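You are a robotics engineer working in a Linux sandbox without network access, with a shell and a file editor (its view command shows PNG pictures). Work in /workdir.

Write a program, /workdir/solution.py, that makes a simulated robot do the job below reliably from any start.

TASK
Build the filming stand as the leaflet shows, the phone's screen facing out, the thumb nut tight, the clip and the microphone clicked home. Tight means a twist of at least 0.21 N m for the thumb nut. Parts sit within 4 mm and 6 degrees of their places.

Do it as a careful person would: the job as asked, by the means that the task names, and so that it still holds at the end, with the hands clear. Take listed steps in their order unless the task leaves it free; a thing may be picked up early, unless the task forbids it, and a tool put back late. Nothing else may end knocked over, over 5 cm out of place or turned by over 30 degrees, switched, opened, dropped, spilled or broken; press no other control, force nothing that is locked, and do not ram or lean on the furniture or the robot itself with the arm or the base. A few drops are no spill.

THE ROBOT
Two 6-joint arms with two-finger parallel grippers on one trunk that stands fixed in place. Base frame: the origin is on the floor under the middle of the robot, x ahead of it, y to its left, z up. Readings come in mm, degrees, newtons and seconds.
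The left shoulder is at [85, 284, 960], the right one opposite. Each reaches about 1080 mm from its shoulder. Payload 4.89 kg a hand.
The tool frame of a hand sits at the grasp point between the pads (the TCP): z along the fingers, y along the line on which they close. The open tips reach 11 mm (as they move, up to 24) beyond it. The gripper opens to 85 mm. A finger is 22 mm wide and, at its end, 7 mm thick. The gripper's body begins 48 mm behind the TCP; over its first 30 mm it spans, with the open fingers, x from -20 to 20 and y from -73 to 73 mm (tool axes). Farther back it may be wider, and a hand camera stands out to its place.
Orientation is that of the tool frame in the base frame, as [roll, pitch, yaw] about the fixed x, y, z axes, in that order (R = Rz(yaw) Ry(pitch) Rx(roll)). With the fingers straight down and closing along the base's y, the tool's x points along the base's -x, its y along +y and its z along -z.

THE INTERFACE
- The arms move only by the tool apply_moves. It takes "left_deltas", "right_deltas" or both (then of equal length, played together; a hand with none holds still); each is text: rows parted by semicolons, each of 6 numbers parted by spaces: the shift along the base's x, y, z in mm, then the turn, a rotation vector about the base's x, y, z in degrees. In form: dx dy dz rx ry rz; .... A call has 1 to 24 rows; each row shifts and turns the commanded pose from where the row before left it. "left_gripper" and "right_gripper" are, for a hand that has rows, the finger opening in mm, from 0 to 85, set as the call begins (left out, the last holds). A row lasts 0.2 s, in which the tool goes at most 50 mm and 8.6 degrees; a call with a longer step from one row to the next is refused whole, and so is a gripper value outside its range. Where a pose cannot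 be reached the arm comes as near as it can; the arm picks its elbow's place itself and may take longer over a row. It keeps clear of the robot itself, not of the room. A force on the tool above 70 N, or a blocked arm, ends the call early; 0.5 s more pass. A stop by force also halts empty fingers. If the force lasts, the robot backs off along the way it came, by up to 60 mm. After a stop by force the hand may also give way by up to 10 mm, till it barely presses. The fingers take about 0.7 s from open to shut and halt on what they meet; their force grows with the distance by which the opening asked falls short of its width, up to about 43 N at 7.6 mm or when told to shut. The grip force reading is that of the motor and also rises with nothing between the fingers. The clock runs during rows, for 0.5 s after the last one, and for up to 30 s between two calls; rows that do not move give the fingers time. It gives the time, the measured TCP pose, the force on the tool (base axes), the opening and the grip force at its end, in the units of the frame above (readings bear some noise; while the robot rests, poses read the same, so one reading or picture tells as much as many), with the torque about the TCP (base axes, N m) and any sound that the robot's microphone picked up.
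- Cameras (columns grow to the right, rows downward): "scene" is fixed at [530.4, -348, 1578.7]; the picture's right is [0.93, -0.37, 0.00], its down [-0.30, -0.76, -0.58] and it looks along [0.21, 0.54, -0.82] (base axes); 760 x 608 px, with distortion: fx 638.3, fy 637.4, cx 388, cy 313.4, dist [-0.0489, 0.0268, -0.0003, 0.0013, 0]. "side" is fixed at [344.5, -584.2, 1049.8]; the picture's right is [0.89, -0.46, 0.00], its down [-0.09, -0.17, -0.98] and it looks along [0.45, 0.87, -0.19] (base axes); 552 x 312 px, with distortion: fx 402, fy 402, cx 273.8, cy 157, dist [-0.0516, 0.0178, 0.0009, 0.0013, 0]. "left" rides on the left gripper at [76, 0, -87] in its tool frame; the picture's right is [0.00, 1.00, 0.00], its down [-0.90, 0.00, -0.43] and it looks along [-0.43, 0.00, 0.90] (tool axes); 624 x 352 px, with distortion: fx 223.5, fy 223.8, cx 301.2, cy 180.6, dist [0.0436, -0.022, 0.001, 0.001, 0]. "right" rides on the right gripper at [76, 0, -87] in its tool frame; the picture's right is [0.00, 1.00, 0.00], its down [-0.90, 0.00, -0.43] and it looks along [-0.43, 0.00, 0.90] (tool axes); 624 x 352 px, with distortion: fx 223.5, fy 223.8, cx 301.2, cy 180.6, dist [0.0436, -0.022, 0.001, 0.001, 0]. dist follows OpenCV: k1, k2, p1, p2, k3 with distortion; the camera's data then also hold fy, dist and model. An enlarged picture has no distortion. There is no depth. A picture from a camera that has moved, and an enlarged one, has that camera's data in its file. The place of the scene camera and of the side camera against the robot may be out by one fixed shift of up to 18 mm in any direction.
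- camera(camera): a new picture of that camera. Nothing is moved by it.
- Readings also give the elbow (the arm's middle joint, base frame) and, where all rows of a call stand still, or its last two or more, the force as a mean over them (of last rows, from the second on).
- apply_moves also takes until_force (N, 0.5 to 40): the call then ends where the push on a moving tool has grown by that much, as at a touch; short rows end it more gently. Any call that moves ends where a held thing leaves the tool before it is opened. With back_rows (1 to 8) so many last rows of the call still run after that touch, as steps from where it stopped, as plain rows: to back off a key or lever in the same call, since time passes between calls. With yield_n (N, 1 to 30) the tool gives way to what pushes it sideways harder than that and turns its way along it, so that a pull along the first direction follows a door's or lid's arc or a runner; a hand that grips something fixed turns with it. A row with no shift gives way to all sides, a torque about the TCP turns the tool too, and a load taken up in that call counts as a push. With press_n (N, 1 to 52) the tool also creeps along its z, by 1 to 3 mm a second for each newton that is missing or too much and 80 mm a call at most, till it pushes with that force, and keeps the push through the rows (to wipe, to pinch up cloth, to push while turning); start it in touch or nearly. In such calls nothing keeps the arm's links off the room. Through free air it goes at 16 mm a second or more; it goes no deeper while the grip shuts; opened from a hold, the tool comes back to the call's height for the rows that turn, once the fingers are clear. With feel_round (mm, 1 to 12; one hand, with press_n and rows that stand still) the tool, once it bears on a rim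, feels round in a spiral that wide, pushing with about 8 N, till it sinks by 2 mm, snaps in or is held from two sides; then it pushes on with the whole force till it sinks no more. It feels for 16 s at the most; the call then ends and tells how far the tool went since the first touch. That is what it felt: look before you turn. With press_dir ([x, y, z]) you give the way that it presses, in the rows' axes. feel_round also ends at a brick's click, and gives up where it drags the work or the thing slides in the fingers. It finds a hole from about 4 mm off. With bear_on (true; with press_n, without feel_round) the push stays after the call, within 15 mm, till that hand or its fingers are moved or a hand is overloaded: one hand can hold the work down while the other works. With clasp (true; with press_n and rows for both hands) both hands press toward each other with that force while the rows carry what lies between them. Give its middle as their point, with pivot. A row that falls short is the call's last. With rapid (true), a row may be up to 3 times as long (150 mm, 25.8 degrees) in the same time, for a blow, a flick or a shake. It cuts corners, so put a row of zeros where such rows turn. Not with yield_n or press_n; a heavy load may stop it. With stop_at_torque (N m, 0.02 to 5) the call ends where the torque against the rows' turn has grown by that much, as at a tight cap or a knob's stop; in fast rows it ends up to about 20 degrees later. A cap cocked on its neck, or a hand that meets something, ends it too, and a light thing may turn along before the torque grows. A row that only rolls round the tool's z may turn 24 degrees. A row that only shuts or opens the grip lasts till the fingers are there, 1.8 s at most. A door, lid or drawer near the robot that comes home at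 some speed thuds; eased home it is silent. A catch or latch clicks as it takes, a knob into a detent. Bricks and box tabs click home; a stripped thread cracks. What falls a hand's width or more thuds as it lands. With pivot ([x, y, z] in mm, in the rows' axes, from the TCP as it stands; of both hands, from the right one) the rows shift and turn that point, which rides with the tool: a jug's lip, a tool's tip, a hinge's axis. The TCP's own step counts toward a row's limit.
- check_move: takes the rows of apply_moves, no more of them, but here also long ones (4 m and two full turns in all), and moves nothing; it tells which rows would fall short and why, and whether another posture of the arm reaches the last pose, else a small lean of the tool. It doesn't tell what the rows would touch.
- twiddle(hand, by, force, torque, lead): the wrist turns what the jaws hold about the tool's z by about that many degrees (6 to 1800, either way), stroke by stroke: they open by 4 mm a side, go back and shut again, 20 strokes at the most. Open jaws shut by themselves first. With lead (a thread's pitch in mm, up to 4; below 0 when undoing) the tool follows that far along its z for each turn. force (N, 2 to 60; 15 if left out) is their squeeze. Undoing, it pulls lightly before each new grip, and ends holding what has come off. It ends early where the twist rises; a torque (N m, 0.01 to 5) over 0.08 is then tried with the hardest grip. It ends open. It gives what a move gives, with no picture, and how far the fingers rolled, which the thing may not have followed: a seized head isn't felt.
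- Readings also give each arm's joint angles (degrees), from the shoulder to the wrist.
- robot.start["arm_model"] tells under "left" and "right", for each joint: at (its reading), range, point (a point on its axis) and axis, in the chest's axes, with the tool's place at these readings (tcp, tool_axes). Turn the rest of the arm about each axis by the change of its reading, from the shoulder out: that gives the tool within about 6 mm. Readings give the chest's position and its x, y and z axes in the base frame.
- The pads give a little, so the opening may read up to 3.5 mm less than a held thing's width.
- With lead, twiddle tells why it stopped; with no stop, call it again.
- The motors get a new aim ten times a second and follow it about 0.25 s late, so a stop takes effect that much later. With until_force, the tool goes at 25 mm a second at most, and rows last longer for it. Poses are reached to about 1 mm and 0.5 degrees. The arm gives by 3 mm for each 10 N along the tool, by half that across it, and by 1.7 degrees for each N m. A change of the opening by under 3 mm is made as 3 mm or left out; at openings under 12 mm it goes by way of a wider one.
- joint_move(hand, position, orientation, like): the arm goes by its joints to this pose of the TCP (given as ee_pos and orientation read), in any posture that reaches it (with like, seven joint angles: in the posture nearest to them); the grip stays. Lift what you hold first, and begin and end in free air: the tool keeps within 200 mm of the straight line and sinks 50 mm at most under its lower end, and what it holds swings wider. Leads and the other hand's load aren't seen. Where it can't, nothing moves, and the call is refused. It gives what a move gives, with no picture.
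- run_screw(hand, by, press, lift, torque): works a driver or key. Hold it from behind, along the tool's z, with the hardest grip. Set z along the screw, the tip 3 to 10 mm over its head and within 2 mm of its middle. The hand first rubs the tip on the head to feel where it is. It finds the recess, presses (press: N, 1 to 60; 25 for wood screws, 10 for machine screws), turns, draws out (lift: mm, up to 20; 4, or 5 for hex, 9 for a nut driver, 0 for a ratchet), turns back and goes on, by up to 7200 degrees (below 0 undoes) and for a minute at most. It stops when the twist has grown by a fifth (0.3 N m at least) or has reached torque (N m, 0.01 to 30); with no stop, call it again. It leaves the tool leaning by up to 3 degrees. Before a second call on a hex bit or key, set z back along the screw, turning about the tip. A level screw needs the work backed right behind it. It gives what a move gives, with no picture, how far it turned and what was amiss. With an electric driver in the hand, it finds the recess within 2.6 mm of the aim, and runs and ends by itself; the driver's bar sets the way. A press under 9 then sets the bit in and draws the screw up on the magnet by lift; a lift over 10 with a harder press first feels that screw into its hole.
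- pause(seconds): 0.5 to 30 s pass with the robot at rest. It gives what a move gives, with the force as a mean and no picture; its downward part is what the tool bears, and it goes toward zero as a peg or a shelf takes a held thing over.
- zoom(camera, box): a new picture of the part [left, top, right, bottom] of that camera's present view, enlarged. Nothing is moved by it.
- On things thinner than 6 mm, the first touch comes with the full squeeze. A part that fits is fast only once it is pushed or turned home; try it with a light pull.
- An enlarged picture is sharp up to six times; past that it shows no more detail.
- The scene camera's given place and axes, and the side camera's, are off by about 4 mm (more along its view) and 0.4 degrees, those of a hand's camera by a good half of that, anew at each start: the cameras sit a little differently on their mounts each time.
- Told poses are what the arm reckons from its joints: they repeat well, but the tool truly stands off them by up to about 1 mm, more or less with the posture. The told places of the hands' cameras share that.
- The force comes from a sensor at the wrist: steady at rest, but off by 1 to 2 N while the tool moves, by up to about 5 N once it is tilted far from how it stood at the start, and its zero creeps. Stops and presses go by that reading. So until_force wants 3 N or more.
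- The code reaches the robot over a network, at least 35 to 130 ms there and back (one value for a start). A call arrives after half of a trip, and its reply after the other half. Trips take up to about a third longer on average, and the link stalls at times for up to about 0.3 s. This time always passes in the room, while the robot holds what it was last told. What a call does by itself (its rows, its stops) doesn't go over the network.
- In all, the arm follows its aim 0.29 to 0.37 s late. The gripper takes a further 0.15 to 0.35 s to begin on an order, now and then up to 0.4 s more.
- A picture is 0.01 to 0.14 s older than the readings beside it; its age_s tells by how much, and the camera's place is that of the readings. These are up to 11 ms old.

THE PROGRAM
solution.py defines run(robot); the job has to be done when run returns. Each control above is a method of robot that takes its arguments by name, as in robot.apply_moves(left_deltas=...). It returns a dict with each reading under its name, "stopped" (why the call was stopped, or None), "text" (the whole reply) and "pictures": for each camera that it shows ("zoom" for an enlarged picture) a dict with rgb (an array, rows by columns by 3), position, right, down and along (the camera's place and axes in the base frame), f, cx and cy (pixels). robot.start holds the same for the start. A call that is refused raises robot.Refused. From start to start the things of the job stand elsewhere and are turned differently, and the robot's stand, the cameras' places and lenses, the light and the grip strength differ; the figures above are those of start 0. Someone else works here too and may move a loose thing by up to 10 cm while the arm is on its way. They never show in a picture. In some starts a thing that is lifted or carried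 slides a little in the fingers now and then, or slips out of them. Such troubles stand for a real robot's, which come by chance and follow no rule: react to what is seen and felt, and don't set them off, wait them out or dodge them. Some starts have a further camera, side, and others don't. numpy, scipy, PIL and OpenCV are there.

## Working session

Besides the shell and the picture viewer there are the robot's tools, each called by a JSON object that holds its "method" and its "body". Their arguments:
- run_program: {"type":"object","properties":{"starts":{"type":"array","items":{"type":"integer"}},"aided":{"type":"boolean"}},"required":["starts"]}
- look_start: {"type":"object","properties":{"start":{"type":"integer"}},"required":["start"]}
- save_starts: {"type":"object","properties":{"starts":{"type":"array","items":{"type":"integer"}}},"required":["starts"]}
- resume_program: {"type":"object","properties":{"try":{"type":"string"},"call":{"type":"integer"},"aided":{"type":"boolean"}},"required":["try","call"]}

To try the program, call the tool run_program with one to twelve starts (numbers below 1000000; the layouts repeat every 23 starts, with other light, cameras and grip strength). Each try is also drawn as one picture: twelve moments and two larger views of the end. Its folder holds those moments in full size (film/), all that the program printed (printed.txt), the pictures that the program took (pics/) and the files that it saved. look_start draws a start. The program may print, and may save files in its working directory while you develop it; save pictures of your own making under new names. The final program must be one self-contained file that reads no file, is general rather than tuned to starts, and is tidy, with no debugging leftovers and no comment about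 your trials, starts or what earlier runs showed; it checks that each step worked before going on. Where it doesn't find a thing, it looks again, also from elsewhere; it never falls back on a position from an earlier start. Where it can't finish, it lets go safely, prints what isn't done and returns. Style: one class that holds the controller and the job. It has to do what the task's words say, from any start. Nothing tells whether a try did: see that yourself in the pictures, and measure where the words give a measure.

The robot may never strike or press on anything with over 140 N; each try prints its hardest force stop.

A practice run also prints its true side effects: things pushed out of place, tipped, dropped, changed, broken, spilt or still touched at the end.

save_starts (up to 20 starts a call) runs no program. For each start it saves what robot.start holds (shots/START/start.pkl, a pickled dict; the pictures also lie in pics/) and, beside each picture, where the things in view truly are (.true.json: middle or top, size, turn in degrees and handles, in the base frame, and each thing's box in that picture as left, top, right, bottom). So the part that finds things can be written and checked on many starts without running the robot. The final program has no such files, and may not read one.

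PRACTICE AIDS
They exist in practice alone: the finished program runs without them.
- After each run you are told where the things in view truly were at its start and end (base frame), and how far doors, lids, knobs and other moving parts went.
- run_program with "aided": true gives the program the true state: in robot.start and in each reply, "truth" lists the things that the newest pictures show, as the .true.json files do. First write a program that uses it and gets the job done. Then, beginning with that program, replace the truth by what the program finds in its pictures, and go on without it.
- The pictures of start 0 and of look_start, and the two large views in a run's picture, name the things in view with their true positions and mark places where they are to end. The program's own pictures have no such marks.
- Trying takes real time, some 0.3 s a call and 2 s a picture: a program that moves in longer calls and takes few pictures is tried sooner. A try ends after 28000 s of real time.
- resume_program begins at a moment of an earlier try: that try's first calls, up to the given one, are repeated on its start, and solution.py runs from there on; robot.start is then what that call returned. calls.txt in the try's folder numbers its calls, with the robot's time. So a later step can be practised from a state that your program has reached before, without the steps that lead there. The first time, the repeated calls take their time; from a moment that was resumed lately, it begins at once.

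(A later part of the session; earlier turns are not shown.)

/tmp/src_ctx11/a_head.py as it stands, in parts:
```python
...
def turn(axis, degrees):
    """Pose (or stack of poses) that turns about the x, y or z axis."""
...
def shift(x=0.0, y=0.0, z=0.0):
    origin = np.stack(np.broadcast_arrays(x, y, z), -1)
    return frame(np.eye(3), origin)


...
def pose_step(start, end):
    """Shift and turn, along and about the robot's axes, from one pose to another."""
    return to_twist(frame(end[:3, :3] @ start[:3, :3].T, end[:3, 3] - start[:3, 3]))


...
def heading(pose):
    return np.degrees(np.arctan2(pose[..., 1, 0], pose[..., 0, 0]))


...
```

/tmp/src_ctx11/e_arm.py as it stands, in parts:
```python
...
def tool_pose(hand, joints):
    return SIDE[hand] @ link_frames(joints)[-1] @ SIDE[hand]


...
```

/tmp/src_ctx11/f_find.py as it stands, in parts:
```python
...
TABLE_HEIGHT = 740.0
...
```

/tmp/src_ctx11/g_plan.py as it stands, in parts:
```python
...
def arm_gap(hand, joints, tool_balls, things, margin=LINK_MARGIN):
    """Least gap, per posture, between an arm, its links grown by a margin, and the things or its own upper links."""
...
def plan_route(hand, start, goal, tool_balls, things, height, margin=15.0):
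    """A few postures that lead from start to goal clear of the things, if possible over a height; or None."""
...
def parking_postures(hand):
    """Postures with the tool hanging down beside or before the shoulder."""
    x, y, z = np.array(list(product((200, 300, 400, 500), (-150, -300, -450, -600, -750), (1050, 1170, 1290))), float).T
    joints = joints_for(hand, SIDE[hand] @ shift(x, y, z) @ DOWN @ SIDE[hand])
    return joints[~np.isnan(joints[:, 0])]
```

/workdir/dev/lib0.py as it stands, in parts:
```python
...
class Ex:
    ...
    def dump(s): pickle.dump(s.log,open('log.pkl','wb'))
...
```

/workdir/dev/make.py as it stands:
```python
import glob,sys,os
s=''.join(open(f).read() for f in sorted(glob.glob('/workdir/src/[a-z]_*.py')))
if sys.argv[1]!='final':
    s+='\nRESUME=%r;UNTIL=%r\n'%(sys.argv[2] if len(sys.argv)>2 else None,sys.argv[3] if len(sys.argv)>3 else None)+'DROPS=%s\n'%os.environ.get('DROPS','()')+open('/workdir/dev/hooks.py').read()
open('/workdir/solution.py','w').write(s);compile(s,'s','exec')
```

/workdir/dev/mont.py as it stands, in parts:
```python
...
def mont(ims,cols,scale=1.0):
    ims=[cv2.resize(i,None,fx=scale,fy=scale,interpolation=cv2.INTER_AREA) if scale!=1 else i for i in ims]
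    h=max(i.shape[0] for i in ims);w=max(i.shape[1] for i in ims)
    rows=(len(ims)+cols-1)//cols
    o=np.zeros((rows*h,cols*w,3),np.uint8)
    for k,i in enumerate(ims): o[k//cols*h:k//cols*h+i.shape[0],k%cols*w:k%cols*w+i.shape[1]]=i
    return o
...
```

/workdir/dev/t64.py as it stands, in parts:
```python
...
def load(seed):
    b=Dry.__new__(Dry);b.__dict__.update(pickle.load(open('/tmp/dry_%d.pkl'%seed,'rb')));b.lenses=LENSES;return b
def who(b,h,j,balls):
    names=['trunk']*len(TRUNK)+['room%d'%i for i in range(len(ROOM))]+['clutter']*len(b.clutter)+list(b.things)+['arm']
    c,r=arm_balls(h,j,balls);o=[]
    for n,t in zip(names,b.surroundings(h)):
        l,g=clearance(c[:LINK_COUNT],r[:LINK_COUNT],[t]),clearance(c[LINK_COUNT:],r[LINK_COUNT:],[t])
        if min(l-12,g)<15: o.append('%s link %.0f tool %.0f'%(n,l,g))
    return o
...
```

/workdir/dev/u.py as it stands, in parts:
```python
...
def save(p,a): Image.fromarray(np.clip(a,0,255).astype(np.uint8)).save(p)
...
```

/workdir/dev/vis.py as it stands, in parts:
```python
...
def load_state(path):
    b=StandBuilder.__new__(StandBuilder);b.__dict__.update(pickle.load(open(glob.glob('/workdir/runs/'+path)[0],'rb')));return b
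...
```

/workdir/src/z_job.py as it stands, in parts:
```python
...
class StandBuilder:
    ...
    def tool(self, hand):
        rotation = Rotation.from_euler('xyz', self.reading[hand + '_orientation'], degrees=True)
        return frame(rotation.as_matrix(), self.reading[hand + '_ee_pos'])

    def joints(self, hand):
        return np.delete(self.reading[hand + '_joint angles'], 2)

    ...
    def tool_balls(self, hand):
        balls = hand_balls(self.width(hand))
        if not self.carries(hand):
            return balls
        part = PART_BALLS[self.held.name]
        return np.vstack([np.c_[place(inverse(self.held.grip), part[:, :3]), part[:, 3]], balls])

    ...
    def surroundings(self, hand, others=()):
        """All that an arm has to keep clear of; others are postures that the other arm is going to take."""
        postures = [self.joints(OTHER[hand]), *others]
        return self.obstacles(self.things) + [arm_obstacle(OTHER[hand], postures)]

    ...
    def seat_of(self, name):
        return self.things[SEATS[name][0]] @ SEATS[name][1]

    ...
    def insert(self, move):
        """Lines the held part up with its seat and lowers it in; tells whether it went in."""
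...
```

View /workdir/runs/033_start702316/film.png

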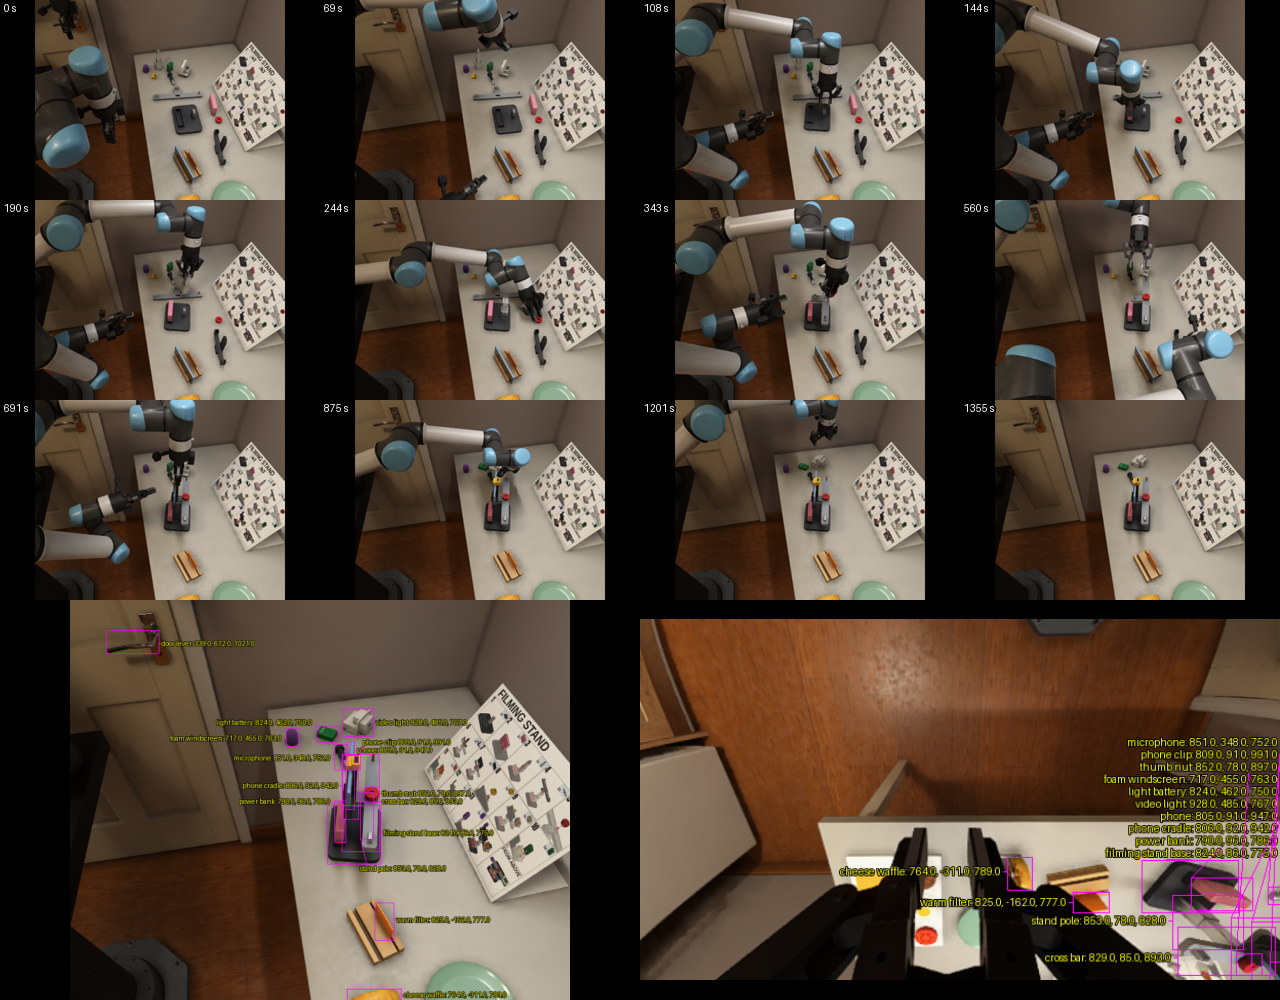

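View /workdir/runs/033_start236893/film.png

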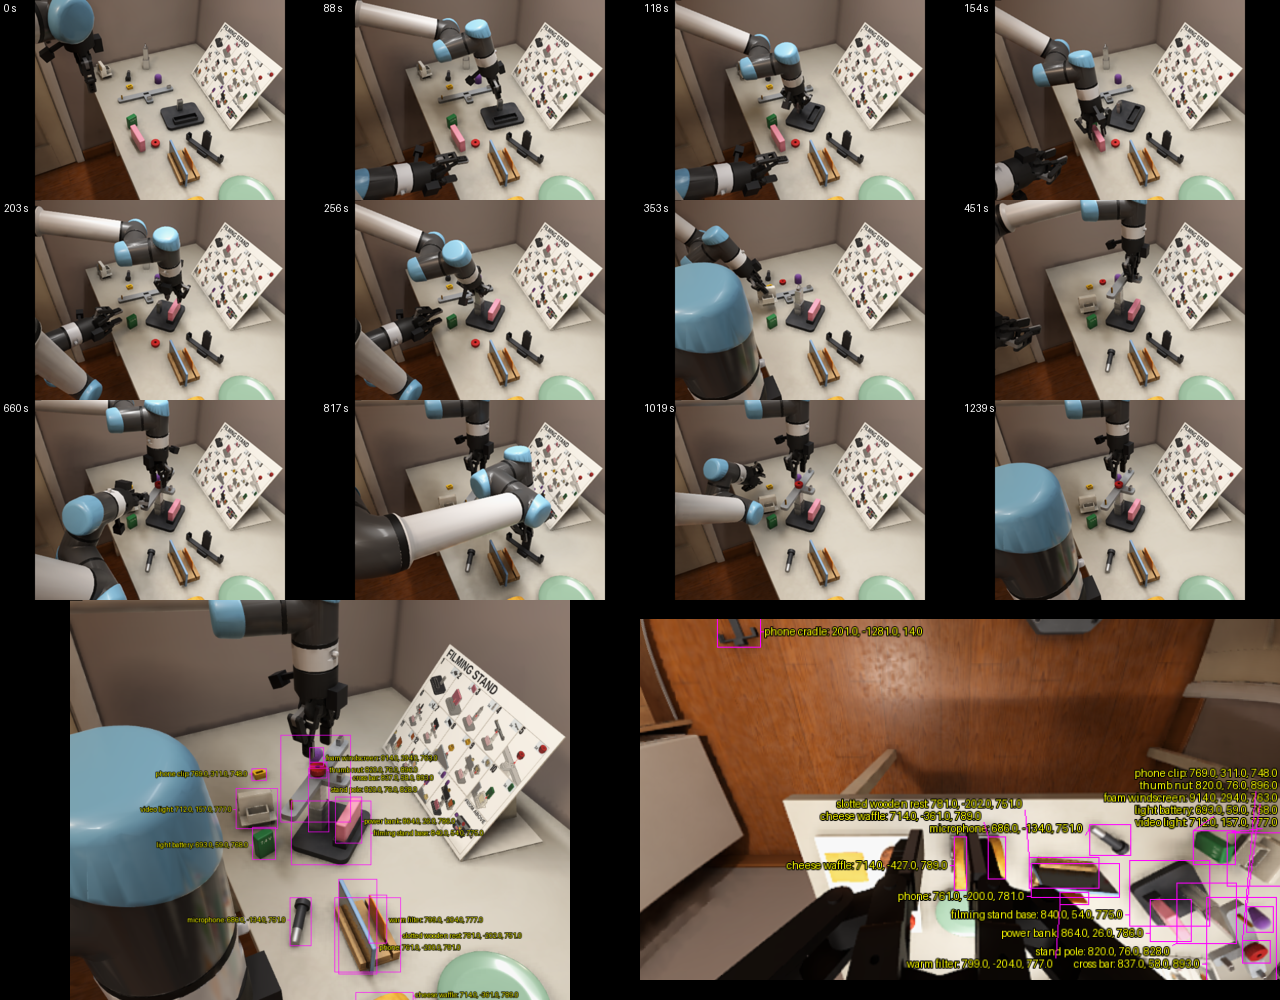

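```bash
cd /workdir && sed -n 250,502p runs/033_start236893/calls.txt | awk '{printf "%s:%s:%s ", $1,int($2),substr($4,1,5)} END{print ""}' | fold -w 200; ls runs/033_start236893/pics | tail -5; cat runs/033_start236893/pics/$(ls runs/033_start236893/pics | grep json | tail -1); sed -n 380,390p runs/033_start236893/calls.txt
```

```text
250:482:zoom 251:482:zoom 252:483:zoom 253:484:apply 254:486:apply 255:488:apply 256:489:apply 257:490:apply 258:491:apply 259:492:apply 260:494:apply 261:496:apply 262:508:apply 263:509:apply 264:509
:zoom 265:509:zoom 266:510:zoom 267:512:apply 268:514:apply 269:514:zoom 270:514:zoom 271:514:zoom 272:517:apply 273:518:apply 274:519:apply 275:520:apply 276:521:apply 277:522:apply 278:525:apply 279
:593:twidd 280:660:twidd 281:686:twidd 282:687:apply 283:689:apply 284:689:zoom 285:689:zoom 286:689:zoom 287:693:apply 288:697:apply 289:698:zoom 290:698:zoom 291:698:zoom 292:699:zoom 293:699:zoom 2
94:700:apply 295:704:apply 296:705:apply 297:706:apply 298:707:apply 299:709:apply 300:711:apply 301:721:apply 302:722:apply 303:732:apply 304:734:apply 305:735:zoom 306:735:zoom 307:735:zoom 308:737:
apply 309:738:apply 310:740:apply 311:742:apply 312:744:apply 313:746:apply 314:748:apply 315:750:apply 316:750:zoom 317:750:zoom 318:750:zoom 319:751:zoom 320:751:zoom 321:753:apply 322:756:apply 323
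:757:apply 324:758:apply 325:759:apply 326:761:apply 327:762:apply 328:764:apply 329:766:apply 330:776:apply 331:777:apply 332:786:apply 333:789:apply 334:789:zoom 335:790:zoom 336:790:zoom 337:791:ap
ply 338:793:apply 339:794:apply 340:797:apply 341:799:apply 342:800:apply 343:802:apply 344:808:apply 345:809:apply 346:810:zoom 347:810:zoom 348:810:zoom 349:810:zoom 350:811:zoom 351:812:apply 352:8
16:apply 353:817:apply 354:818:apply 355:819:apply 356:820:apply 357:821:apply 358:824:apply 359:826:apply 360:837:apply 361:841:apply 362:842:apply 363:853:apply 364:857:apply 365:857:zoom 366:858:zo
om 367:858:zoom 368:859:apply 369:861:apply 370:862:apply 371:863:apply 372:864:apply 373:865:apply 374:867:apply 375:870:apply 376:872:apply 377:873:apply 378:876:apply 379:877:apply 380:877:zoom 381
:877:zoom 382:878:zoom 383:878:zoom 384:878:zoom 385:880:apply 386:883:apply 387:884:apply 388:886:apply 389:887:apply 390:888:apply 391:889:apply 392:891:apply 393:893:apply 394:904:apply 395:909:app
ly 396:909:zoom 397:909:zoom 398:909:zoom 399:911:apply 400:912:apply 401:912:zoom 402:912:zoom 403:914:apply 404:915:apply 405:916:apply 406:917:apply 407:918:apply 408:919:apply 409:920:apply 410:92
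0:zoom 411:920:zoom 412:922:apply 413:923:apply 414:924:apply 415:925:apply 416:925:apply 417:926:apply 418:947:apply 419:948:apply 420:949:apply 421:951:apply 422:952:apply 423:953:zoom 424:953:zoom 
425:959:apply 426:961:apply 427:962:zoom 428:966:apply 429:966:zoom 430:972:apply 431:972:zoom 432:978:apply 433:978:zoom 434:978:zoom 435:979:zoom 436:979:zoom 437:983:apply 438:983:zoom 439:983:zoom
 440:984:zoom 441:984:zoom 442:984:zoom 443:984:zoom 444:984:zoom 445:984:zoom 446:1018:apply 447:1018:zoom 448:1019:zoom 449:1019:zoom 450:1019:zoom 451:1019:zoom 452:1019:zoom 453:1019:zoom 454:1020
:zoom 455:1055:apply 456:1057:apply 457:1057:zoom 458:1058:zoom 459:1058:zoom 460:1058:zoom 461:1058:zoom 462:1058:zoom 463:1058:zoom 464:1059:zoom 465:1093:apply 466:1094:zoom 467:1094:zoom 468:1094:
zoom 469:1094:zoom 470:1094:zoom 471:1094:zoom 472:1095:zoom 473:1095:zoom 474:1130:apply 475:1133:apply 476:1133:zoom 477:1133:zoom 478:1133:zoom 479:1133:zoom 480:1134:zoom 481:1134:zoom 482:1134:zo
om 483:1134:zoom 484:1168:apply 485:1168:zoom 486:1168:zoom 487:1169:zoom 488:1169:zoom 489:1169:zoom 490:1169:zoom 491:1169:zoom 492:1169:zoom 493:1204:apply 494:1204:zoom 495:1204:zoom 496:1204:zoom
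 497:1205:zoom 498:1205:zoom 499:1205:zoom 500:1205:zoom 501:1205:zoom 502:1238:apply 
542_zoom.png
543_zoom.json
543_zoom.png
544_zoom.json
544_zoom.png
{"position": [518.7, -618.1, 1462.3], "right": [0.9072, -0.4207, 0.0], "down": [-0.2714, -0.5851, -0.7642], "along": [0.3215, 0.6933, -0.645], "f": 1404.0, "cx": 46.0, "cy": 41.0, "age_s": 0.106}380 877.8 s zoom
381 877.9 s zoom
382 878.1 s zoom
383 878.6 s zoom
384 878.8 s zoom
385 880.5 s apply_moves
386 883.7 s apply_moves
387 884.9 s apply_moves
388 886.0 s apply_moves
389 887.2 s apply_moves
390 888.3 s apply_moves
```

```bash
cd /workdir && cat dev/hooks.py; cat dev/mont.py
```

```text
# ================================================================ development hooks
import pickle, time, os, traceback, inspect
np.set_printoptions(precision=1, suppress=True, linewidth=200)
SHORT = {'filming stand base': 'base', 'power bank': 'bank', 'stand pole': 'pole', 'cross bar': 'bar', 'thumb nut': 'nut',
         'phone cradle': 'cradle', 'phone': 'phone', 'phone clip': 'clip', 'video light': 'light', 'light battery': 'battery',
         'warm filter': 'filter', 'microphone': 'mic', 'foam windscreen': 'foam'}
LOG = open('log.txt', 'w'); T0 = time.time(); G = SimpleNamespace(depth=0, n=0, b=None, pic=0)
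def log(*a): print('%4d %4.0f %4.0f ' % (G.n, time.time() - T0, G.b.reading['time']) + ' ' * G.depth + ' '.join(map(str, a)), file=LOG, flush=True)
class Spy:
    def __init__(s, r): s.r = r; s.start = r.start; s.truth = {}; s.Refused = r.Refused
    def __getattr__(s, k):
        def f(**a):
            o = getattr(s.r, k)(**a); G.n += 1
            for t in o.get('truth') or []: s.truth[SHORT.get(t['name'], t['name'])] = dict(t, call=G.n)
            keep = [l for l in o['text'].split('\n') if l and not l.startswith(('left_', 'right_', 'time', 'chest', 'truth', 'right joints', 'left joints', 'hardest', 'stops so', 'stopped'))]
            if k != 'zoom' and o['stopped']: keep.append(o['stopped'].replace('the force on the tool changed by as much as was asked', 'touch'))
            if keep and k != 'zoom': log('>>', k, inspect.stack()[3].function, ' | '.join(keep)[:300])
            return o
        return f
def draw(view, name, pose, im, col, err):
    shape = SHAPES[name]; pose = view.camera @ inverse(view.camera @ err) @ pose
    P = place(pose, shape.point[visible(shape, place(inverse(pose), view.camera[:3, 3]))])
    for u in project(view, P[unblocked(P, view.camera[:3, 3], without(view.things, name)) & in_sight(view, P)])[0].clip(-1e4, 1e4):
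        cv2.circle(im, tuple((u * 16).astype(int)), 11, col, -1, cv2.LINE_AA, 4)
def slim(v): return dict(source=v.source, png=v.png, camera=v.camera, f=v.f, centre=v.centre, cover=v.cover.clip(0, 6e4).astype(np.uint16), things=dict(v.things), white=v.white)
def error(name, pose, age=5):
    t = G.b.robot.truth.get(name)
    if not t or t['call'] < G.n - age: return ''
    d = place(pose, SHAPES[name].middle) - t['centre']; per = PERIODS[name] or 1e-9
    return 'err %s yaw %.1f tilt %.1f/%s' % (d, (heading(pose) - t['yaw'] + per / 2) % per - per / 2, lean(pose), t['tilt'])
_make_view = make_view
def make_view(source, picture, *a):
    v = _make_view(source, picture, *a); v.png = cv2.imencode('.png', picture['rgb'])[1]; return v
_fit = fit
def fit(guesses, mounts=None, reach=2.5):
    errors = _fit(guesses, mounts, reach)
    who = inspect.stack()[1].function
    if who in ('locate', 'gauge', 'offset'):
        G.pic += 1; ims = []; views = []
        for item in guesses:
            old = (G.b.known()[item.name] if item.name in G.b.known() else item.first)
            log('fit%d' % G.pic, item.name, ''.join(v.source[0] for v in item.views), 'sup %.2f/%d' % (item.support, item.seen), to_twist(inverse(item.pivot) @ item.pose @ inverse(old) @ item.pivot), 'RIVAL' * (not np.allclose(old, item.first, atol=1e-3)), error(item.name, item.pose))
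            views += [v for v in item.views if not any(v is w for w in views)]
        for v in views:
            im = (255 * (v.tone / 25500.) ** 0.75).astype(np.uint8)
            for item, col in zip(guesses, ((0, 255, 0), (255, 0, 255))):
                if any(v is w for w in item.views): draw(v, item.name, item.pose, im, col, errors[v.source])
            ims.append(cv2.resize(im, (624, 352)) if im.shape[0] < 400 else cv2.resize(im, (440, 352)))
        if ims: cv2.imwrite('fit%03d.jpg' % G.pic, np.hstack(ims)[..., ::-1])
        pickle.dump(dict(views=[slim(v) for v in views], mounts=mounts, reach=reach, truth=dict(G.b.robot.truth),
                         guesses=[dict(name=g.name, pose=g.first, spread=g.spread, pivot=g.pivot, views=[[v is w for w in views].index(True) for v in g.views]) for g in guesses]), open('fit%03d.pkl' % G.pic, 'wb'))
    return errors
_search = StandBuilder.search
def search(self, name, views, *a, **k):
    pose, score = _search(self, name, views, *a, **k); who = inspect.stack()[1].function
    if who in ('sightings', 'confirm'):
        G.pic += 1; log('search%d' % G.pic, who, name, '%.2f' % score, '' if pose is None else (pose[:3, 3], error(name, pose, 30)), self.robot.truth.get(name, {}).get('centre'))
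        pickle.dump(dict(views=[slim(v) for v in views], name=name, a=a, k=k, truth=dict(self.robot.truth), table=self.table, things=self.things, clutter=[] if self.clutter is UNSURVEYED else self.clutter), open('search%03d.pkl' % G.pic, 'wb'))
    if who == 'displaced' and pose is not None:
        e = evidence(name, np.array([self.things[name], pose]), views, 3.0)[0]
        log('check', name, 'old %.2f new %.2f merit %.2f d %.0f' % (*e, score, np.linalg.norm(place(pose, SHAPES[name].middle) - place(self.things[name], SHAPES[name].middle))))
    if who == 'find': G.scores = getattr(G, 'scores', {}); G.scores[name] = G.scores.get(name, []) + [score]
    return pose, score
StandBuilder.search = search
_stock = StandBuilder.take_stock
def take_stock(self, views):
    pickle.dump(dict(views=[slim(v) for v in views], table=self.table, truth=dict(self.robot.truth)), open('survey.pkl', 'wb'))
    r = _stock(self, views); log('stock', ' '.join(n + ' ' + '>'.join('%.2f' % x for x in v) for n, v in G.scores.items()))
    for n, p in self.things.items():
        t = self.robot.truth.get(n)
        if t and n != 'leaflet' and np.linalg.norm(place(p, SHAPES[n].middle) - t['centre']) > 4: log('WRONG', n, error(n, p, 99))
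    return r
StandBuilder.take_stock = take_stock
def brief(x):
    if isinstance(x, SimpleNamespace) and hasattr(x, 'take'): return '<%s %s #%d %s>' % (x.name, x.hand, x.index, 'seat' if x.spot is None else x.spot[:2, 3])
    if isinstance(x, np.ndarray): return str(x[:3, 3] if x.shape == (4, 4) else x if x.size < 7 else '..')
    if isinstance(x, (list, tuple)): return '[%d]' % len(x) if len(x) > 2 or not all(np.isscalar(v) or isinstance(v, np.ndarray) for v in x) else ' '.join(map(brief, x))
    if isinstance(x, dict): return '{}'
    return '%.2f' % x if isinstance(x, float) else str(x)
def wrap(name, mode):
    inner = getattr(StandBuilder, name)
    def outer(self, *a, **k):
        if name == 'bring' and not k and not (RESUME and 0):
            pickle.dump({k: v for k, v in self.__dict__.items() if k not in ('robot', 'reading')}, open('state_%s_%d.pkl' % (a[0], G.n), 'wb'))
        before = mode == 1 and not k.get('early')
        if before: log(name, *map(brief, a))
        G.depth += before
        try: r = inner(self, *a, **k)
        finally: G.depth -= before
        hand = self.held.hand if self.held else None
        extra = 'F %s w %.1f/%.0f' % (self.force(hand) - self.free, self.width(hand), self.reading[hand + '_finger_force']) if hand and name in ('lower', 'pick_up') else ''
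        bad = r is not None and isinstance(r, (bool, np.bool_)) and not r
        if mode == 0 or bad or extra: log('FAIL' * bad, name, *([] if before or name == 'lower' else map(brief, a[:1])), '->', brief(r), extra)
        return r
    setattr(StandBuilder, name, outer)
for _n in ('carry', 'put_down', 'put_back', 'look_for', 'make_room', 'move_base', 'orient', 'shove', 'press_down', 'tighten_again', 'bring', 'give_up'): wrap(_n, 1)
for _n in ('lower', 'tighten', 'offset', 'choose_site'): wrap(_n, 0)
for _n in ('pick_up', 'put_on', 'park', 'go_and_watch', 'locate', 'reach', 'travel', 'can_leave', 'come_over', 'insert', 'secure', 'gauge'): wrap(_n, 2)
_ease = StandBuilder.ease
def ease(self, hand):
    f = self.force(hand) - self.free
    if np.linalg.norm(f) > 4: log('ease', f, 'h %.1f' % self.height_over(self.seat_of(self.held.name)) if self.held and self.held.name in SEATS else '')
    _ease(self, hand)
StandBuilder.ease = ease
_pick = StandBuilder.pick_up
def pick_up(self, move):
    ok = _pick(self, move); G.dropped = getattr(G, 'dropped', set())
    if ok and move.name in G.drops and move.name not in G.dropped and self.holding():
        G.dropped.add(move.name); rng = np.random.default_rng(G.n); T = self.tool(move.hand)
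        way = unit((place(SIDE[move.hand], ARM_FOOT) - T[:3, 3]) * [1, 1, 0]) * 30 + [0, 0, 80]
        self.line(move.hand, shift(*way) @ T); self.line(move.hand, apply_step(self.tool(move.hand), np.r_[0, 0, 0, rng.normal(0, 9, 3)]))
        self.rows(move.hand, np.tile(np.r_[rng.normal(0, 8, 2), 10, 0, 0, 0], (3, 1)), **{move.hand + '_gripper': min(85.0, move.width + 14)})
        self.grip(move.hand, SOFT_GRIPS.get(move.name, 0)); self.slipped = True; log('INJECTED DROP', move.name)
    return ok
StandBuilder.pick_up = pick_up
_bring = StandBuilder.bring
def bring(self, name, early=False):
    if not G.drops: return _bring(self, name, **({'early': True} if early else {}))
    if SEATS[name][0] not in ('base', *self.mounted) and not early: return
    try: _bring(self, name, **({'early': True} if early else {}))
    except RuntimeError as e: log('Error gave up', e); G.depth = 0
StandBuilder.bring = bring
def verdict(b):
    T = b.robot.truth; out = []
    if 'base' not in T: return
    base = shift(*T['base']['centre'][:2], TABLE_HEIGHT) @ turn('z', T['base']['yaw']); P = {'base': base}
    for n, (p, s, _) in SEATS.items():
        P[n] = P[p] @ s
        if n in T: out.append('%s %.0f' % (n, np.linalg.norm(place(P[n], SHAPES[n].middle) - T[n]['centre'])))
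    log('VERDICT', ' '.join(out))
def run(robot):
    b = G.b = StandBuilder.__new__(StandBuilder); spy = Spy(robot)
    key = 0 if RESUME else int(abs(robot.start['right_ee_pos'][0]) * 10 + abs(robot.start['left_ee_pos'][1]) * 10 + robot.start['pictures']['scene']['f'] * 10)
    G.drops = DROPS[key % len(DROPS)] if DROPS else (); b.reading = dict(robot.start, time=0); log('drops', G.drops)
    try:
        if RESUME:
            b.__init__(spy); b.__dict__.update(pickle.load(open(RESUME, 'rb'))); b.reading = robot.pause(seconds=0.5); G.n = int(RESUME[:-4].split('_')[-1]) + 1
            for name in SEATS:
                if name not in b.mounted:
                    b.bring(name)
                    if name == UNTIL: break
        else:
            b.__init__(spy); b.run()
        if spy.truth: b.view('scene', [(0, 0, 1, 1)]); verdict(b)
    except Exception: traceback.print_exc(file=LOG); print(traceback.format_exc()[-600:])
    print('mounted', len(b.mounted), 'calls', G.n, 'real %.0f' % (time.time() - T0), 'cpu %.0f' % time.process_time()); LOG.close()
import sys; sys.path.insert(0,'dev')
from u import *
def mont(ims,cols,scale=1.0):
    ims=[cv2.resize(i,None,fx=scale,fy=scale,interpolation=cv2.INTER_AREA) if scale!=1 else i for i in ims]
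    h=max(i.shape[0] for i in ims);w=max(i.shape[1] for i in ims)
    rows=(len(ims)+cols-1)//cols
    o=np.zeros((rows*h,cols*w,3),np.uint8)
    for k,i in enumerate(ims): o[k//cols*h:k//cols*h+i.shape[0],k%cols*w:k%cols*w+i.shape[1]]=i
    return o
if __name__=='__main__':
    out=sys.argv[1];cols=int(sys.argv[2]);sc=float(sys.argv[3])
    save(out,mont([np.array(Image.open(p).convert('RGB')) for p in sys.argv[4:]],cols,sc))
```

```bash
cd /workdir && cat > dev/trk.py <<'EOF'
# tool poses from the saved pictures of a run: python trk.py run first last
import sys,glob,json,numpy as np
run=sys.argv[1];a,b=int(sys.argv[2]),int(sys.argv[3])
last={}
for f in sorted(glob.glob('/workdir/runs/%s/pics/*.json'%run)):
    n,k=f.split('/')[-1][:-5].split('_')[:2]
    if not a<=int(n)<=b: continue
    d=json.load(open(f))
    if 'position' not in d: continue
    p=np.array(d['position']);R=np.c_[d['right'],d['down'],d['along']]
    H=np.c_[[0,1,0],[-.9026,0,-.4305],[-.4305,0,.9026]];T=R@H.T;t=p-T@[76,0,-87]
    if p[2]>1400 and abs(d['right'][2])<1e-3 and k=='zoom': print(n,'S',end=' | ');continue
    key=tuple(t.round())
    if last.get('k')==key: print(n,end=' | ');continue
    last['k']=key;print('\n',n,k,t.round(),T[:,2].round(2),end=' ')
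EOF
ls runs/033_start236893/pics | sed 's/.*_//' | sort | uniq -c; python dev/trk.py 033_start236893 270 544 | cut -c1-150
```

```text
      1 left.json
      1 left.png
      1 right.json
      1 right.png
      1 scene.json
      1 scene.png
      1 side.json
      1 side.png
    205 zoom.json
    205 zoom.png

 271 zoom [839.  56. 957.] [-0.01 -0.01 -1.  ] 
 272 zoom [ 474. -134. 1015.] [ 0.77  0.44 -0.46] 273 S | 
 278 zoom [837. 316. 813.] [-0.    0.01 -1.  ] 
 279 zoom [688. -53. 986.] [ 0.63  0.63 -0.47] 280 S | 
 281 zoom [837. 316. 813.] [-0.    0.01 -1.  ] 282 S | 
 295 zoom [821. 128. 969.] [-0.   -0.01 -1.  ] 
 296 zoom [688. -53. 986.] [ 0.63  0.63 -0.47] 297 S | 
 300 zoom [820.  74. 939.] [-0.  0. -1.] 
 301 zoom [688. -53. 986.] [ 0.63  0.63 -0.47] 302 S | 
 317 zoom [820.  76. 965.] [ 0.  0. -1.] 
 318 zoom [688. -53. 986.] [ 0.63  0.63 -0.47] 319 S | 
 323 zoom [820.  76. 965.] [ 0.  0. -1.] 
 324 zoom [ 880. -155.  895.] [ 0.08 -0.25 -0.96] 325 S | 326 | 327 S | 
 340 zoom [820.  75. 965.] [ 0.  0. -1.] 
 341 zoom [ 885. -170.  879.] [ 0.08 -0.25 -0.96] 342 S | 
 351 zoom [820.  76. 965.] [ 0.  0. -1.] 
 352 zoom [ 873. -137.  886.] [ 0.16 -0.48 -0.87] 353 S | 354 | 355 S | 
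 370 zoom [820.  75. 965.] [ 0.  0. -1.] 
 371 zoom [ 882. -164.  881.] [ 0.16 -0.47 -0.87] 372 S | 
 382 zoom [820.  76. 965.] [ 0.  0. -1.] 
 383 zoom [ 879. -154.  894.] [ 0.09 -0.25 -0.97] 384 S | 385 | 386 S | 
 402 zoom [820.  76. 965.] [ 0.  0. -1.] 
 403 zoom [ 885. -169.  879.] [ 0.08 -0.25 -0.97] 404 S | 
 418 zoom [820.  76. 965.] [ 0.  0. -1.] 
 419 zoom [ 874. -137.  886.] [ 0.16 -0.47 -0.87] 420 S | 421 | 422 S | 
 435 zoom [820.  76. 965.] [ 0.  0. -1.] 
 436 zoom [ 802.    3. 1036.] [ 0.37  0.33 -0.87] 437 S | 
 440 zoom [820.  76. 965.] [ 0.  0. -1.] 
 441 zoom [ 802.    3. 1036.] [ 0.37  0.33 -0.87] 
 449 zoom [820.  76. 965.] [ 0.  0. -1.] 
 450 zoom [ 802.    3. 1036.] [ 0.37  0.33 -0.87] 
 462 zoom [820.  75. 965.] [ 0.  0. -1.] 
 463 zoom [ 784.  -20. 1035.] [ 0.35  0.35 -0.87] 
 467 zoom [ 699.  -42. 1009.] [ 0.73  0.42 -0.54] 
 469 zoom [825. -50. 988.] [ 0.22  0.81 -0.54] 
 471 zoom [827. -45. 994.] [ 0.27  0.69 -0.68] 
 473 zoom [ 785. -124.  886.] [ 0.    0.54 -0.84] 474 | 475 | 476 | 
 478 zoom [682. -20. 966.] [ 0.3   0.   -0.95] 479 | 480 | 481 | 482 S | 483 S | 484 S | 485 S | 
 488 zoom [712. 250. 850.] [ 0.63  0.48 -0.62] 489 | 490 | 491 | 492 S | 493 S | 494 S | 495 S | 
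 498 zoom [830. -54. 886.] [-0.    0.61 -0.79] 
 499 zoom [829. -54. 886.] [-0.    0.61 -0.79] 500 | 501 | 502 S | 503 S | 504 S | 505 S | 
 508 zoom [ 677. -272.  931.] [ 0.52  0.15 -0.84] 
 509 zoom [ 678. -272.  931.] [ 0.52  0.15 -0.84] 510 | 511 | 512 S | 513 S | 514 S | 515 S | 
 518 zoom [735. 236. 862.] [ 0.52  0.55 -0.66] 519 | 520 | 521 | 522 S | 523 S | 524 S | 525 S | 
 528 zoom [581.   2. 946.] [ 0.73  0.3  -0.61] 529 | 530 | 531 | 532 S | 533 S | 534 S | 535 S | 
 537 zoom [ 718. -342.  931.] [ 0.38  0.38 -0.84] 538 | 539 | 540 | 541 S | 542 S | 543 S | 544 S | 
```

```bash
cd /workdir && python dev/make.py final && python - <<'EOF'
s=open('solution.py').read()
s+='''

def run(robot):
    import pickle
    r = robot.pause(seconds=0.5)
    pickle.dump({k: v for k, v in r.items() if k != 'pictures'}, open('reading.pkl', 'wb'))
    print(r['text'])
'''
open('solution.py','w').write(s)
EOF
sed -n 380,615p runs/033_start702316/calls.txt | awk '{printf "%s:%s:%s ", $1,int($2),substr($4,1,1)} END{print ""}' | fold -w 200; python dev/trk.py 033_start702316 400 900 | cut -c1-130
```

```text
380:793:z 381:793:z 382:793:z 383:823:z 384:823:z 385:829:a 386:829:z 387:846:a 388:849:a 389:849:z 390:849:z 391:850:z 392:850:z 393:851:a 394:854:a 395:855:a 396:856:a 397:857:a 398:858:a 399:860:a 
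400:862:a 401:864:a 402:866:a 403:874:a 404:880:a 405:882:a 406:882:z 407:882:z 408:883:z 409:883:z 410:887:a 411:887:z 412:887:z 413:887:z 414:887:z 415:891:a 416:891:z 417:892:z 418:892:z 419:892:z 
420:892:z 421:892:z 422:892:z 423:892:z 424:922:z 425:922:z 426:927:a 427:927:z 428:942:a 429:947:a 430:951:a 431:951:z 432:951:z 433:951:z 434:952:a 435:955:a 436:957:a 437:959:a 438:961:a 439:968:a 
440:974:a 441:976:a 442:977:z 443:977:z 444:977:z 445:985:a 446:987:a 447:987:z 448:987:z 449:987:z 450:989:a 451:992:a 452:993:a 453:994:a 454:996:a 455:999:a 456:1000:a 457:1008:a 458:1014:a 459:101
5:a 460:1015:z 461:1015:z 462:1015:z 463:1024:a 464:1025:a 465:1025:z 466:1025:z 467:1026:z 468:1028:a 469:1030:a 470:1031:a 471:1033:a 472:1034:a 473:1035:a 474:1036:a 475:1038:a 476:1040:a 477:1042:
a 478:1050:a 479:1055:a 480:1057:a 481:1057:z 482:1057:z 483:1057:z 484:1061:a 485:1061:z 486:1061:z 487:1061:z 488:1061:z 489:1065:a 490:1065:z 491:1065:z 492:1065:z 493:1065:z 494:1065:z 495:1065:z 
496:1066:z 497:1066:z 498:1069:z 499:1069:z 500:1072:a 501:1072:z 502:1082:a 503:1085:a 504:1085:z 505:1085:z 506:1086:z 507:1086:z 508:1088:a 509:1092:a 510:1093:a 511:1095:a 512:1097:a 513:1104:a 51
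4:1104:z 515:1104:z 516:1108:a 517:1115:a 518:1115:z 519:1116:z 520:1117:a 521:1123:a 522:1123:z 523:1123:z 524:1124:z 525:1129:a 526:1135:a 527:1137:a 528:1139:a 529:1141:a 530:1141:z 531:1141:z 532:
1141:z 533:1141:z 534:1146:a 535:1146:z 536:1146:z 537:1146:z 538:1147:z 539:1147:z 540:1147:z 541:1147:z 542:1147:z 543:1177:z 544:1177:z 545:1183:a 546:1184:a 547:1184:z 548:1200:a 549:1206:a 550:12
08:a 551:1208:z 552:1208:z 553:1208:z 554:1209:z 555:1210:a 556:1213:a 557:1214:a 558:1215:a 559:1216:a 560:1218:a 561:1219:a 562:1221:a 563:1224:a 564:1225:a 565:1233:a 566:1239:a 567:1240:a 568:1240
:z 569:1240:z 570:1241:z 571:1241:z 572:1243:a 573:1247:a 574:1248:a 575:1250:a 576:1252:a 577:1259:a 578:1260:z 579:1260:z 580:1264:a 581:1272:a 582:1272:z 583:1272:z 584:1274:a 585:1280:a 586:1280:z
 587:1280:z 588:1280:z 589:1285:a 590:1291:a 591:1292:a 592:1294:a 593:1296:a 594:1298:a 595:1298:z 596:1298:z 597:1298:z 598:1298:z 599:1304:a 600:1305:a 601:1305:z 602:1305:z 603:1305:z 604:1305:z 6
05:1306:z 606:1306:z 607:1306:z 608:1306:z 609:1336:z 610:1336:z 611:1342:a 612:1343:a 613:1343:z 614:1354:a 615:1355:a 

 400 zoom [922. 343. 909.] [ 0.    0.3  -0.95] 401 | 402 | 403 S | 404 S | 405 S | 406 S | 407 | 409 S | 
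 411 zoom [834. 402. 937.] [ 0.29  0.08 -0.95] 
 413 zoom [805. 309. 888.] [ 0.38  0.37 -0.85] 414 | 415 | 416 | 417 S | 418 S | 419 S | 420 S | 421 | 423 S | 
 425 zoom [824. 388. 932.] [ 0.4   0.2  -0.89] 
 428 zoom [920. 356. 820.] [-0.04  0.66 -0.75] 429 S | 430 | 431 S | 
 446 zoom [923. 357. 821.] [-0.04  0.66 -0.75] 447 S | 448 | 449 S | 
 451 zoom [931. 347. 909.] [ 0.    0.3  -0.95] 
 452 zoom [931. 347. 908.] [ 0.    0.3  -0.95] 453 | 454 | 
 456 zoom [779. 369. 932.] [ 0.52  0.14 -0.84] 457 | 458 | 459 | 460 S | 461 S | 462 S | 463 S | 464 | 466 S | 
 468 zoom [833. 405. 931.] [ 0.39  0.21 -0.9 ] 
 472 zoom [927. 372. 821.] [-0.01  0.67 -0.74] 473 | 474 S | 
 484 zoom [926. 374. 819.] [-0.02  0.67 -0.74] 485 | 486 S | 
 489 zoom [935. 389. 820.] [-0.01  0.67 -0.75] 490 | 491 S | 
 502 zoom [935. 390. 821.] [-0.02  0.66 -0.75] 503 | 504 S | 
 507 zoom [940. 406. 820.] [-0.01  0.67 -0.75] 508 | 510 S | 
 524 zoom [940. 405. 819.] [-0.01  0.67 -0.74] 525 | 526 S | 
 528 zoom [867. 337. 892.] [-0.07  0.56 -0.83] 529 | 530 | 531 | 
 533 zoom [672. 386. 897.] [ 0.73  0.3  -0.61] 534 | 535 | 536 | 537 S | 538 S | 539 S | 540 S | 541 | 542 S | 
 544 zoom [798. 421. 924.] [ 0.15  0.27 -0.95] 
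 548 zoom [916. 470. 842.] [-0.07  0.3  -0.95] 549 S | 550 | 551 S | 
 558 zoom [761. 294. 823.] [-0.2  -0.17 -0.97] 559 S | 
 562 zoom [911. 491. 823.] [-0.07  0.3  -0.95] 563 S | 
 566 zoom [933. 362. 823.] [-0.11  0.23 -0.97] 
 567 zoom [ 501. -449. 1049.] [ 0.  0. -1.] 568 S | 
 575 zoom [908. 396. 903.] [ 0.02  0.45 -0.9 ] 576 | 577 | 578 | 
 580 zoom [917. 368. 887.] [-0.    0.54 -0.84] 581 | 582 | 583 | 584 S | 585 S | 586 S | 587 S | 588 | 589 S | 
 592 zoom [923. 433. 940.] [ 0.    0.31 -0.95] 
 597 zoom [916. 470. 841.] [-0.07  0.32 -0.95] 598 S | 599 | 600 S | 
 614 zoom [915. 473. 842.] [-0.07  0.3  -0.95] 615 S | 616 | 617 S | 
 624 zoom [762. 294. 823.] [-0.2  -0.18 -0.96] 625 S | 
 629 zoom [917. 494. 823.] [-0.06  0.3  -0.95] 630 S | 
 633 zoom [934. 362. 822.] [-0.12  0.23 -0.97] 
 634 zoom [ 501. -449. 1049.] [ 0.  0. -1.] 635 S | 
 642 zoom [917. 425. 914.] [ 0.    0.31 -0.95] 643 | 644 | 645 | 
 648 zoom [920. 370. 887.] [-0.    0.54 -0.84] 649 | 650 | 651 | 652 S | 653 S | 654 S | 655 S | 656 | 658 S | 
 661 zoom [926. 436. 941.] [ 0.01  0.31 -0.95] 
```

{"method": "resume_program", "body": {"try": "033_start236893", "call": 286}}

```text
start 236893: the program ran to its end; ended at 691 s after 1 calls; force stops 0; side effects: none; picture: runs/034_start236893/film.png
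truly, at the start (base frame, mm): filming stand base middle [899.0, 22.0, 775.0], turned -8.0 degrees; power bank middle [682.0, -34.0, 770.0], turned 93.0 degrees; stand pole middle [912.0, 444.0, 812.0], turned -120.0 degrees; cross bar middle [818.0, 198.0, 757.0], turned -5.0 degrees; phone cradle middle [878.0, -178.0, 794.0], turned -72.0 degrees; phone middle [761.0, -200.0, 781.0], turned -96.0 degrees; video light middle [690.0, 469.0, 777.0], turned -85.0 degrees; light battery middle [693.0, 59.0, 768.0], turned -165.0 degrees; warm filter middle [799.0, -204.0, 777.0], turned -96.0 degrees; foam windscreen middle [914.0, 294.0, 763.0], turned -170.0 degrees; thumb nut middle [737.0, -69.0, 748.0], turned 77.0 degrees; phone clip middle [769.0, 311.0, 748.0], turned -178.0 degrees; microphone middle [796.0, 405.0, 752.0], turned 69.0 degrees; slotted wooden rest middle [781.0, -202.0, 751.0], turned -96.0 degrees
truly, at the end (base frame, mm): filming stand base middle [840.0, 54.0, 775.0], turned 42.0 degrees; power bank middle [864.0, 26.0, 786.0], turned -138.0 degrees; stand pole middle [820.0, 76.0, 828.0], turned -137.0 degrees; cross bar middle [837.0, 58.0, 893.0], turned 42.0 degrees; phone cradle middle [878.0, -178.0, 794.0], turned -72.0 degrees; phone middle [761.0, -200.0, 781.0], turned -96.0 degrees; video light middle [712.0, 157.0, 777.0], turned 170.0 degrees; light battery middle [693.0, 59.0, 768.0], turned -165.0 degrees; warm filter middle [799.0, -204.0, 777.0], turned -96.0 degrees; foam windscreen middle [914.0, 294.0, 763.0], turned -170.0 degrees; thumb nut middle [820.0, 76.0, 896.0], turned 166.0 degrees; phone clip middle [769.0, 311.0, 748.0], turned -178.0 degrees; microphone middle [686.0, -134.0, 751.0], turned -43.0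 degrees; slotted wooden rest middle [781.0, -202.0, 751.0], turned -96.0 degrees; leaflet middle [1160.0, 62.0, 873.0], turned -99.0 degrees; cheese waffle middle [714.0, -361.0, 789.0]
time: 690.9
left_ee_pos: [819.6, 75.6, 965.0]
left_orientation: [179.7, -0.1, 120.1]
left_wrist_force: [-0.8, 0.6, -1.2]
left_mean force: [-0.69, 0.66, -1.17]
left_ft_torque: [-0.08, -0.1, -0.02]
left_width: 47.2
left_finger_force: 0.1
left_joint angles: [15.2, 51.2, 0.0, 41.6, 92.9, 90.3, -44.6]
left_elbow: [378.1, 325.9, 1226.2]
right_ee_pos: [688.8, -53.5, 986.9]
right_orientation: [-180.0, 62.2, -135.0]
right_wrist_force: [-0.6, 0.6, 0.7]
right_mean force: [-0.75, 0.8, 0.92]
right_ft_torque: [-0.13, 0.01, -0.04]
right_width: 37.8
right_finger_force: 0.1
right_joint angles: [9.5, 30.2, 0.0, 112.4, 199.7, 59.1, -18.4]
right_elbow: [270.1, -377.9, 1326.9]
chest position: [0.1, -0.1, 960.1]
chest axes: [[1.0, 0.0, 0.0], [0.0, 1.0, 0.0], [0.0, 0.0, 1.0]]
```

```bash
cd /workdir && ls runs/034_start236893; cat dev/vis.py | head -40; ls runs | grep -E "start(16|39|62|85)$"; python -c "print(236893%23, 702316%23)"
```

```text
calls.txt
film
film.png
pics
printed.txt
reading.pkl
solution.py
import sys; sys.path.insert(0,'/workdir/dev')
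import glob, pickle, time, numpy as np, cv2
from u import save, truth, SHORT
from mont import mont
np.set_printoptions(precision=2,suppress=True,linewidth=170)
for _f in sorted(glob.glob('/workdir/src/[a-z]_*.py')):
    exec(compile(open(_f).read(),_f,'exec'))
KEEP=True
def told(z): return frame(np.c_[z['right'],z['down'],z['along']],z['position'])
def toolof(z,h=None):
    h=h or z['cam'];r=z['read']
    return frame(Rotation.from_euler('xyz',r[h+'_orientation'],degrees=True).as_matrix(),r[h+'_ee_pos'])
def tpose(t,n=None):
    if n=='mic' and t['tilt']>45: return shift(*t['centre'])@turn('z',t['yaw'])@turn('y',95)@shift(0,0,-42)
    return shift(*t['centre'][:2],t['foot_top_z'][0])@turn('z',t['yaw'])
def draw(view,name,pose,up=1,im=None,col=(0,255,0),gain=1.0,crop=False,err=np.eye(4)):
    shape=SHAPES[name];pose=view.camera@inverse(view.camera@err)@pose
    if im is None: im=cv2.resize((255*(view.rgb/255.)**gain).astype(np.uint8),None,fx=up,fy=up,interpolation=cv2.INTER_CUBIC)
    i=visible(shape,place(inverse(pose),view.camera[:3,3]))
    P=place(pose,shape.point[i]);keep=unblocked(P,view.camera[:3,3],without(view.things,name))&in_sight(view,P)
    uv=(project(view,P[keep])[0]+0.5)*up-0.5
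    for u in uv.clip(-1e4,1e4): cv2.circle(im,tuple((u*16).astype(int)),11,col,-1,cv2.LINE_AA,4)
    if crop and len(uv):
        a=(uv.min(0)-15).clip(0).astype(int);b=(uv.max(0)+15).astype(int);im=im[a[1]:b[1],a[0]:b[0]]
    return im
def pack(ims,W=1900):
    rows=[[]];w=0
    for i in ims:
        if w+i.shape[1]>W and rows[-1]: rows.append([]);w=0
        rows[-1].append(i);w+=i.shape[1]
    H=sum(max(i.shape[0] for i in r) for r in rows);o=np.zeros((H,max(sum(i.shape[1] for i in r) for r in rows),3),np.uint8);y=0
    for r in rows:
        x=0
        for i in r: o[y:y+i.shape[0],x:x+i.shape[1]]=i;x+=i.shape[1]
        y+=max(i.shape[0] for i in r)
    return o
def slim(v): return dict(source=v.source,rgb=v.rgb,camera=v.camera,f=v.f,centre=v.centre,cover=v.cover.clip(0,6e4).astype(np.uint16),things=v.things)
def fat(d):
    if 'png' in d: d['rgb']=cv2.imdecode(d['png'],1)
    v=make_view(d['source'],dict(rgb=d['rgb'],f=d['f'],cx=d['centre'][0],cy=d['centre'][1]),d['camera'],np.zeros((0,3)),np.zeros(0),d['things']);v.cover=d['cover'];v.rgb=d['rgb'] if KEEP else None;return v
023_start16
024_start39
031_start62
16 11
```

```bash
cd /workdir/dev && cat > t67.py <<'EOF'
exec(open('t64.py').read().split("if __name__=='__main__':\n  for")[0])
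r=pickle.load(open('/workdir/runs/034_start236893/reading.pkl','rb'))
b=load_state('031_start62/state_cradle*')
b.reading=r
base=shift(840,54,740)@turn('z',42);b.things['base']=base
for n in b.mounted: b.things[n]=b.seat_of(n)
print(b.mounted,b.table[:3,3],heading(b.table),b.things['leaflet'][:3,3],heading(b.things['leaflet']),len(b.clutter))
h='left';j=b.joints(h);balls=b.tool_balls(h)
print(j,tool_pose(h,j)[:3,3],b.tool(h)[:3,3],pose_step(tool_pose(h,j),b.tool(h)))
print(who(b,h,j,balls),arm_gap(h,j,balls,b.surroundings(h)))
P=parking_postures(h);g=arm_gap(h,P,balls,b.surroundings(h));print(g.round())
for p in P[g>25][:3]:
    t=time.time();r=plan_route(h,j,p,balls,b.surroundings(h),TABLE_HEIGHT+165);print(r and len(r),time.time()-t)
EOF
grep -n "def load_state" -A8 vis.py; OMP_NUM_THREADS=1 python t67.py
```

```text
46:def load_state(path):
47-    b=StandBuilder.__new__(StandBuilder);b.__dict__.update(pickle.load(open(glob.glob('/workdir/runs/'+path)[0],'rb')));return b
48-def load_fit(path):
49-    d=pickle.load(open(path,'rb'));V=[fat(v) for v in d['views']]
50-    for v,w in zip(V,d['views']): v.white=w['white']
51-    d['views']=V;return d
52-def guesses_of(d): return [guess(g['name'],g['pose'],g['spread'],[d['views'][i] for i in g['views']],g['pivot']) for g in d['guesses']]
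53-def survey(run):
54-    d=pickle.load(open(glob.glob(f'/workdir/runs/{run}/survey.pkl')[0],'rb'));s=int(run.split('start')[1])
['bank', 'pole', 'bar', 'nut'] [954. -90. 740.] -90.0 [1064.01   72.07  744.77] -99.16406890516664 5
[ 15.2  51.2  41.6  92.9  90.3 -44.6] [819.57  76.08 965.34] [819.6  75.6 965. ] [ 0.03 -0.48 -0.34 -0.03 -0.03 -0.1 ]
[] 30.0
[ -35.  -31.   -9. -108.  -72.  -72. -222. -222. -222.   26.   25.   30.   30.   30.   30.  -49.  -36.   -8. -108.  -72.  -72. -222. -222. -222.   30.   30.   30.   30.
   30.   30.   -3.   -3.   -3.  -94.  -92.  -92. -222. -222. -222.   30.   30.   30.   30.   30.   30.  -21.  -21.  -21. -122. -122. -122. -233. -233. -233.]
4 0.020003318786621094
4 0.01723790168762207
4 0.01427316665649414
```

```bash
cd /workdir && grep -c -E "FAIL (park|travel|reach|go_and)" runs/03[012]*/log.txt | grep -v ":0"; grep -h -E ">> follow" runs/0[23]*/log.txt | sed -e 's/.*>> //' -e 's/row [0-9]*//' | cut -c1-140 | sort | uniq -c | sort -rn | head; python - <<'EOF'
import sys; sys.path.insert(0,'dev')
from mont import *
P='runs/033_start236893/pics/%03d_zoom.png'
ims=[np.array(Image.open(P%i).convert('RGB')) for i in (435,436,437,440,441,449,450,462,463)]
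ims=[cv2.resize(i,(624,352)) if i.shape[0]<400 else cv2.resize(i,(440,352)) for i in ims]
save('/tmp/o.png',mont(ims,3,0.8))
EOF
```

```text
runs/030_start34/log.txt:3
runs/030_start42/log.txt:3
runs/030_start43/log.txt:3
runs/030_start45/log.txt:3
runs/030_start48/log.txt:2
runs/030_start52/log.txt:3
runs/031_start53/log.txt:2
runs/031_start62/log.txt:1
runs/031_start64/log.txt:3
runs/031_start67/log.txt:1
runs/032_start69/log.txt:3
runs/032_start71/log.txt:1
runs/032_start73/log.txt:6
runs/032_start83/log.txt:5
```

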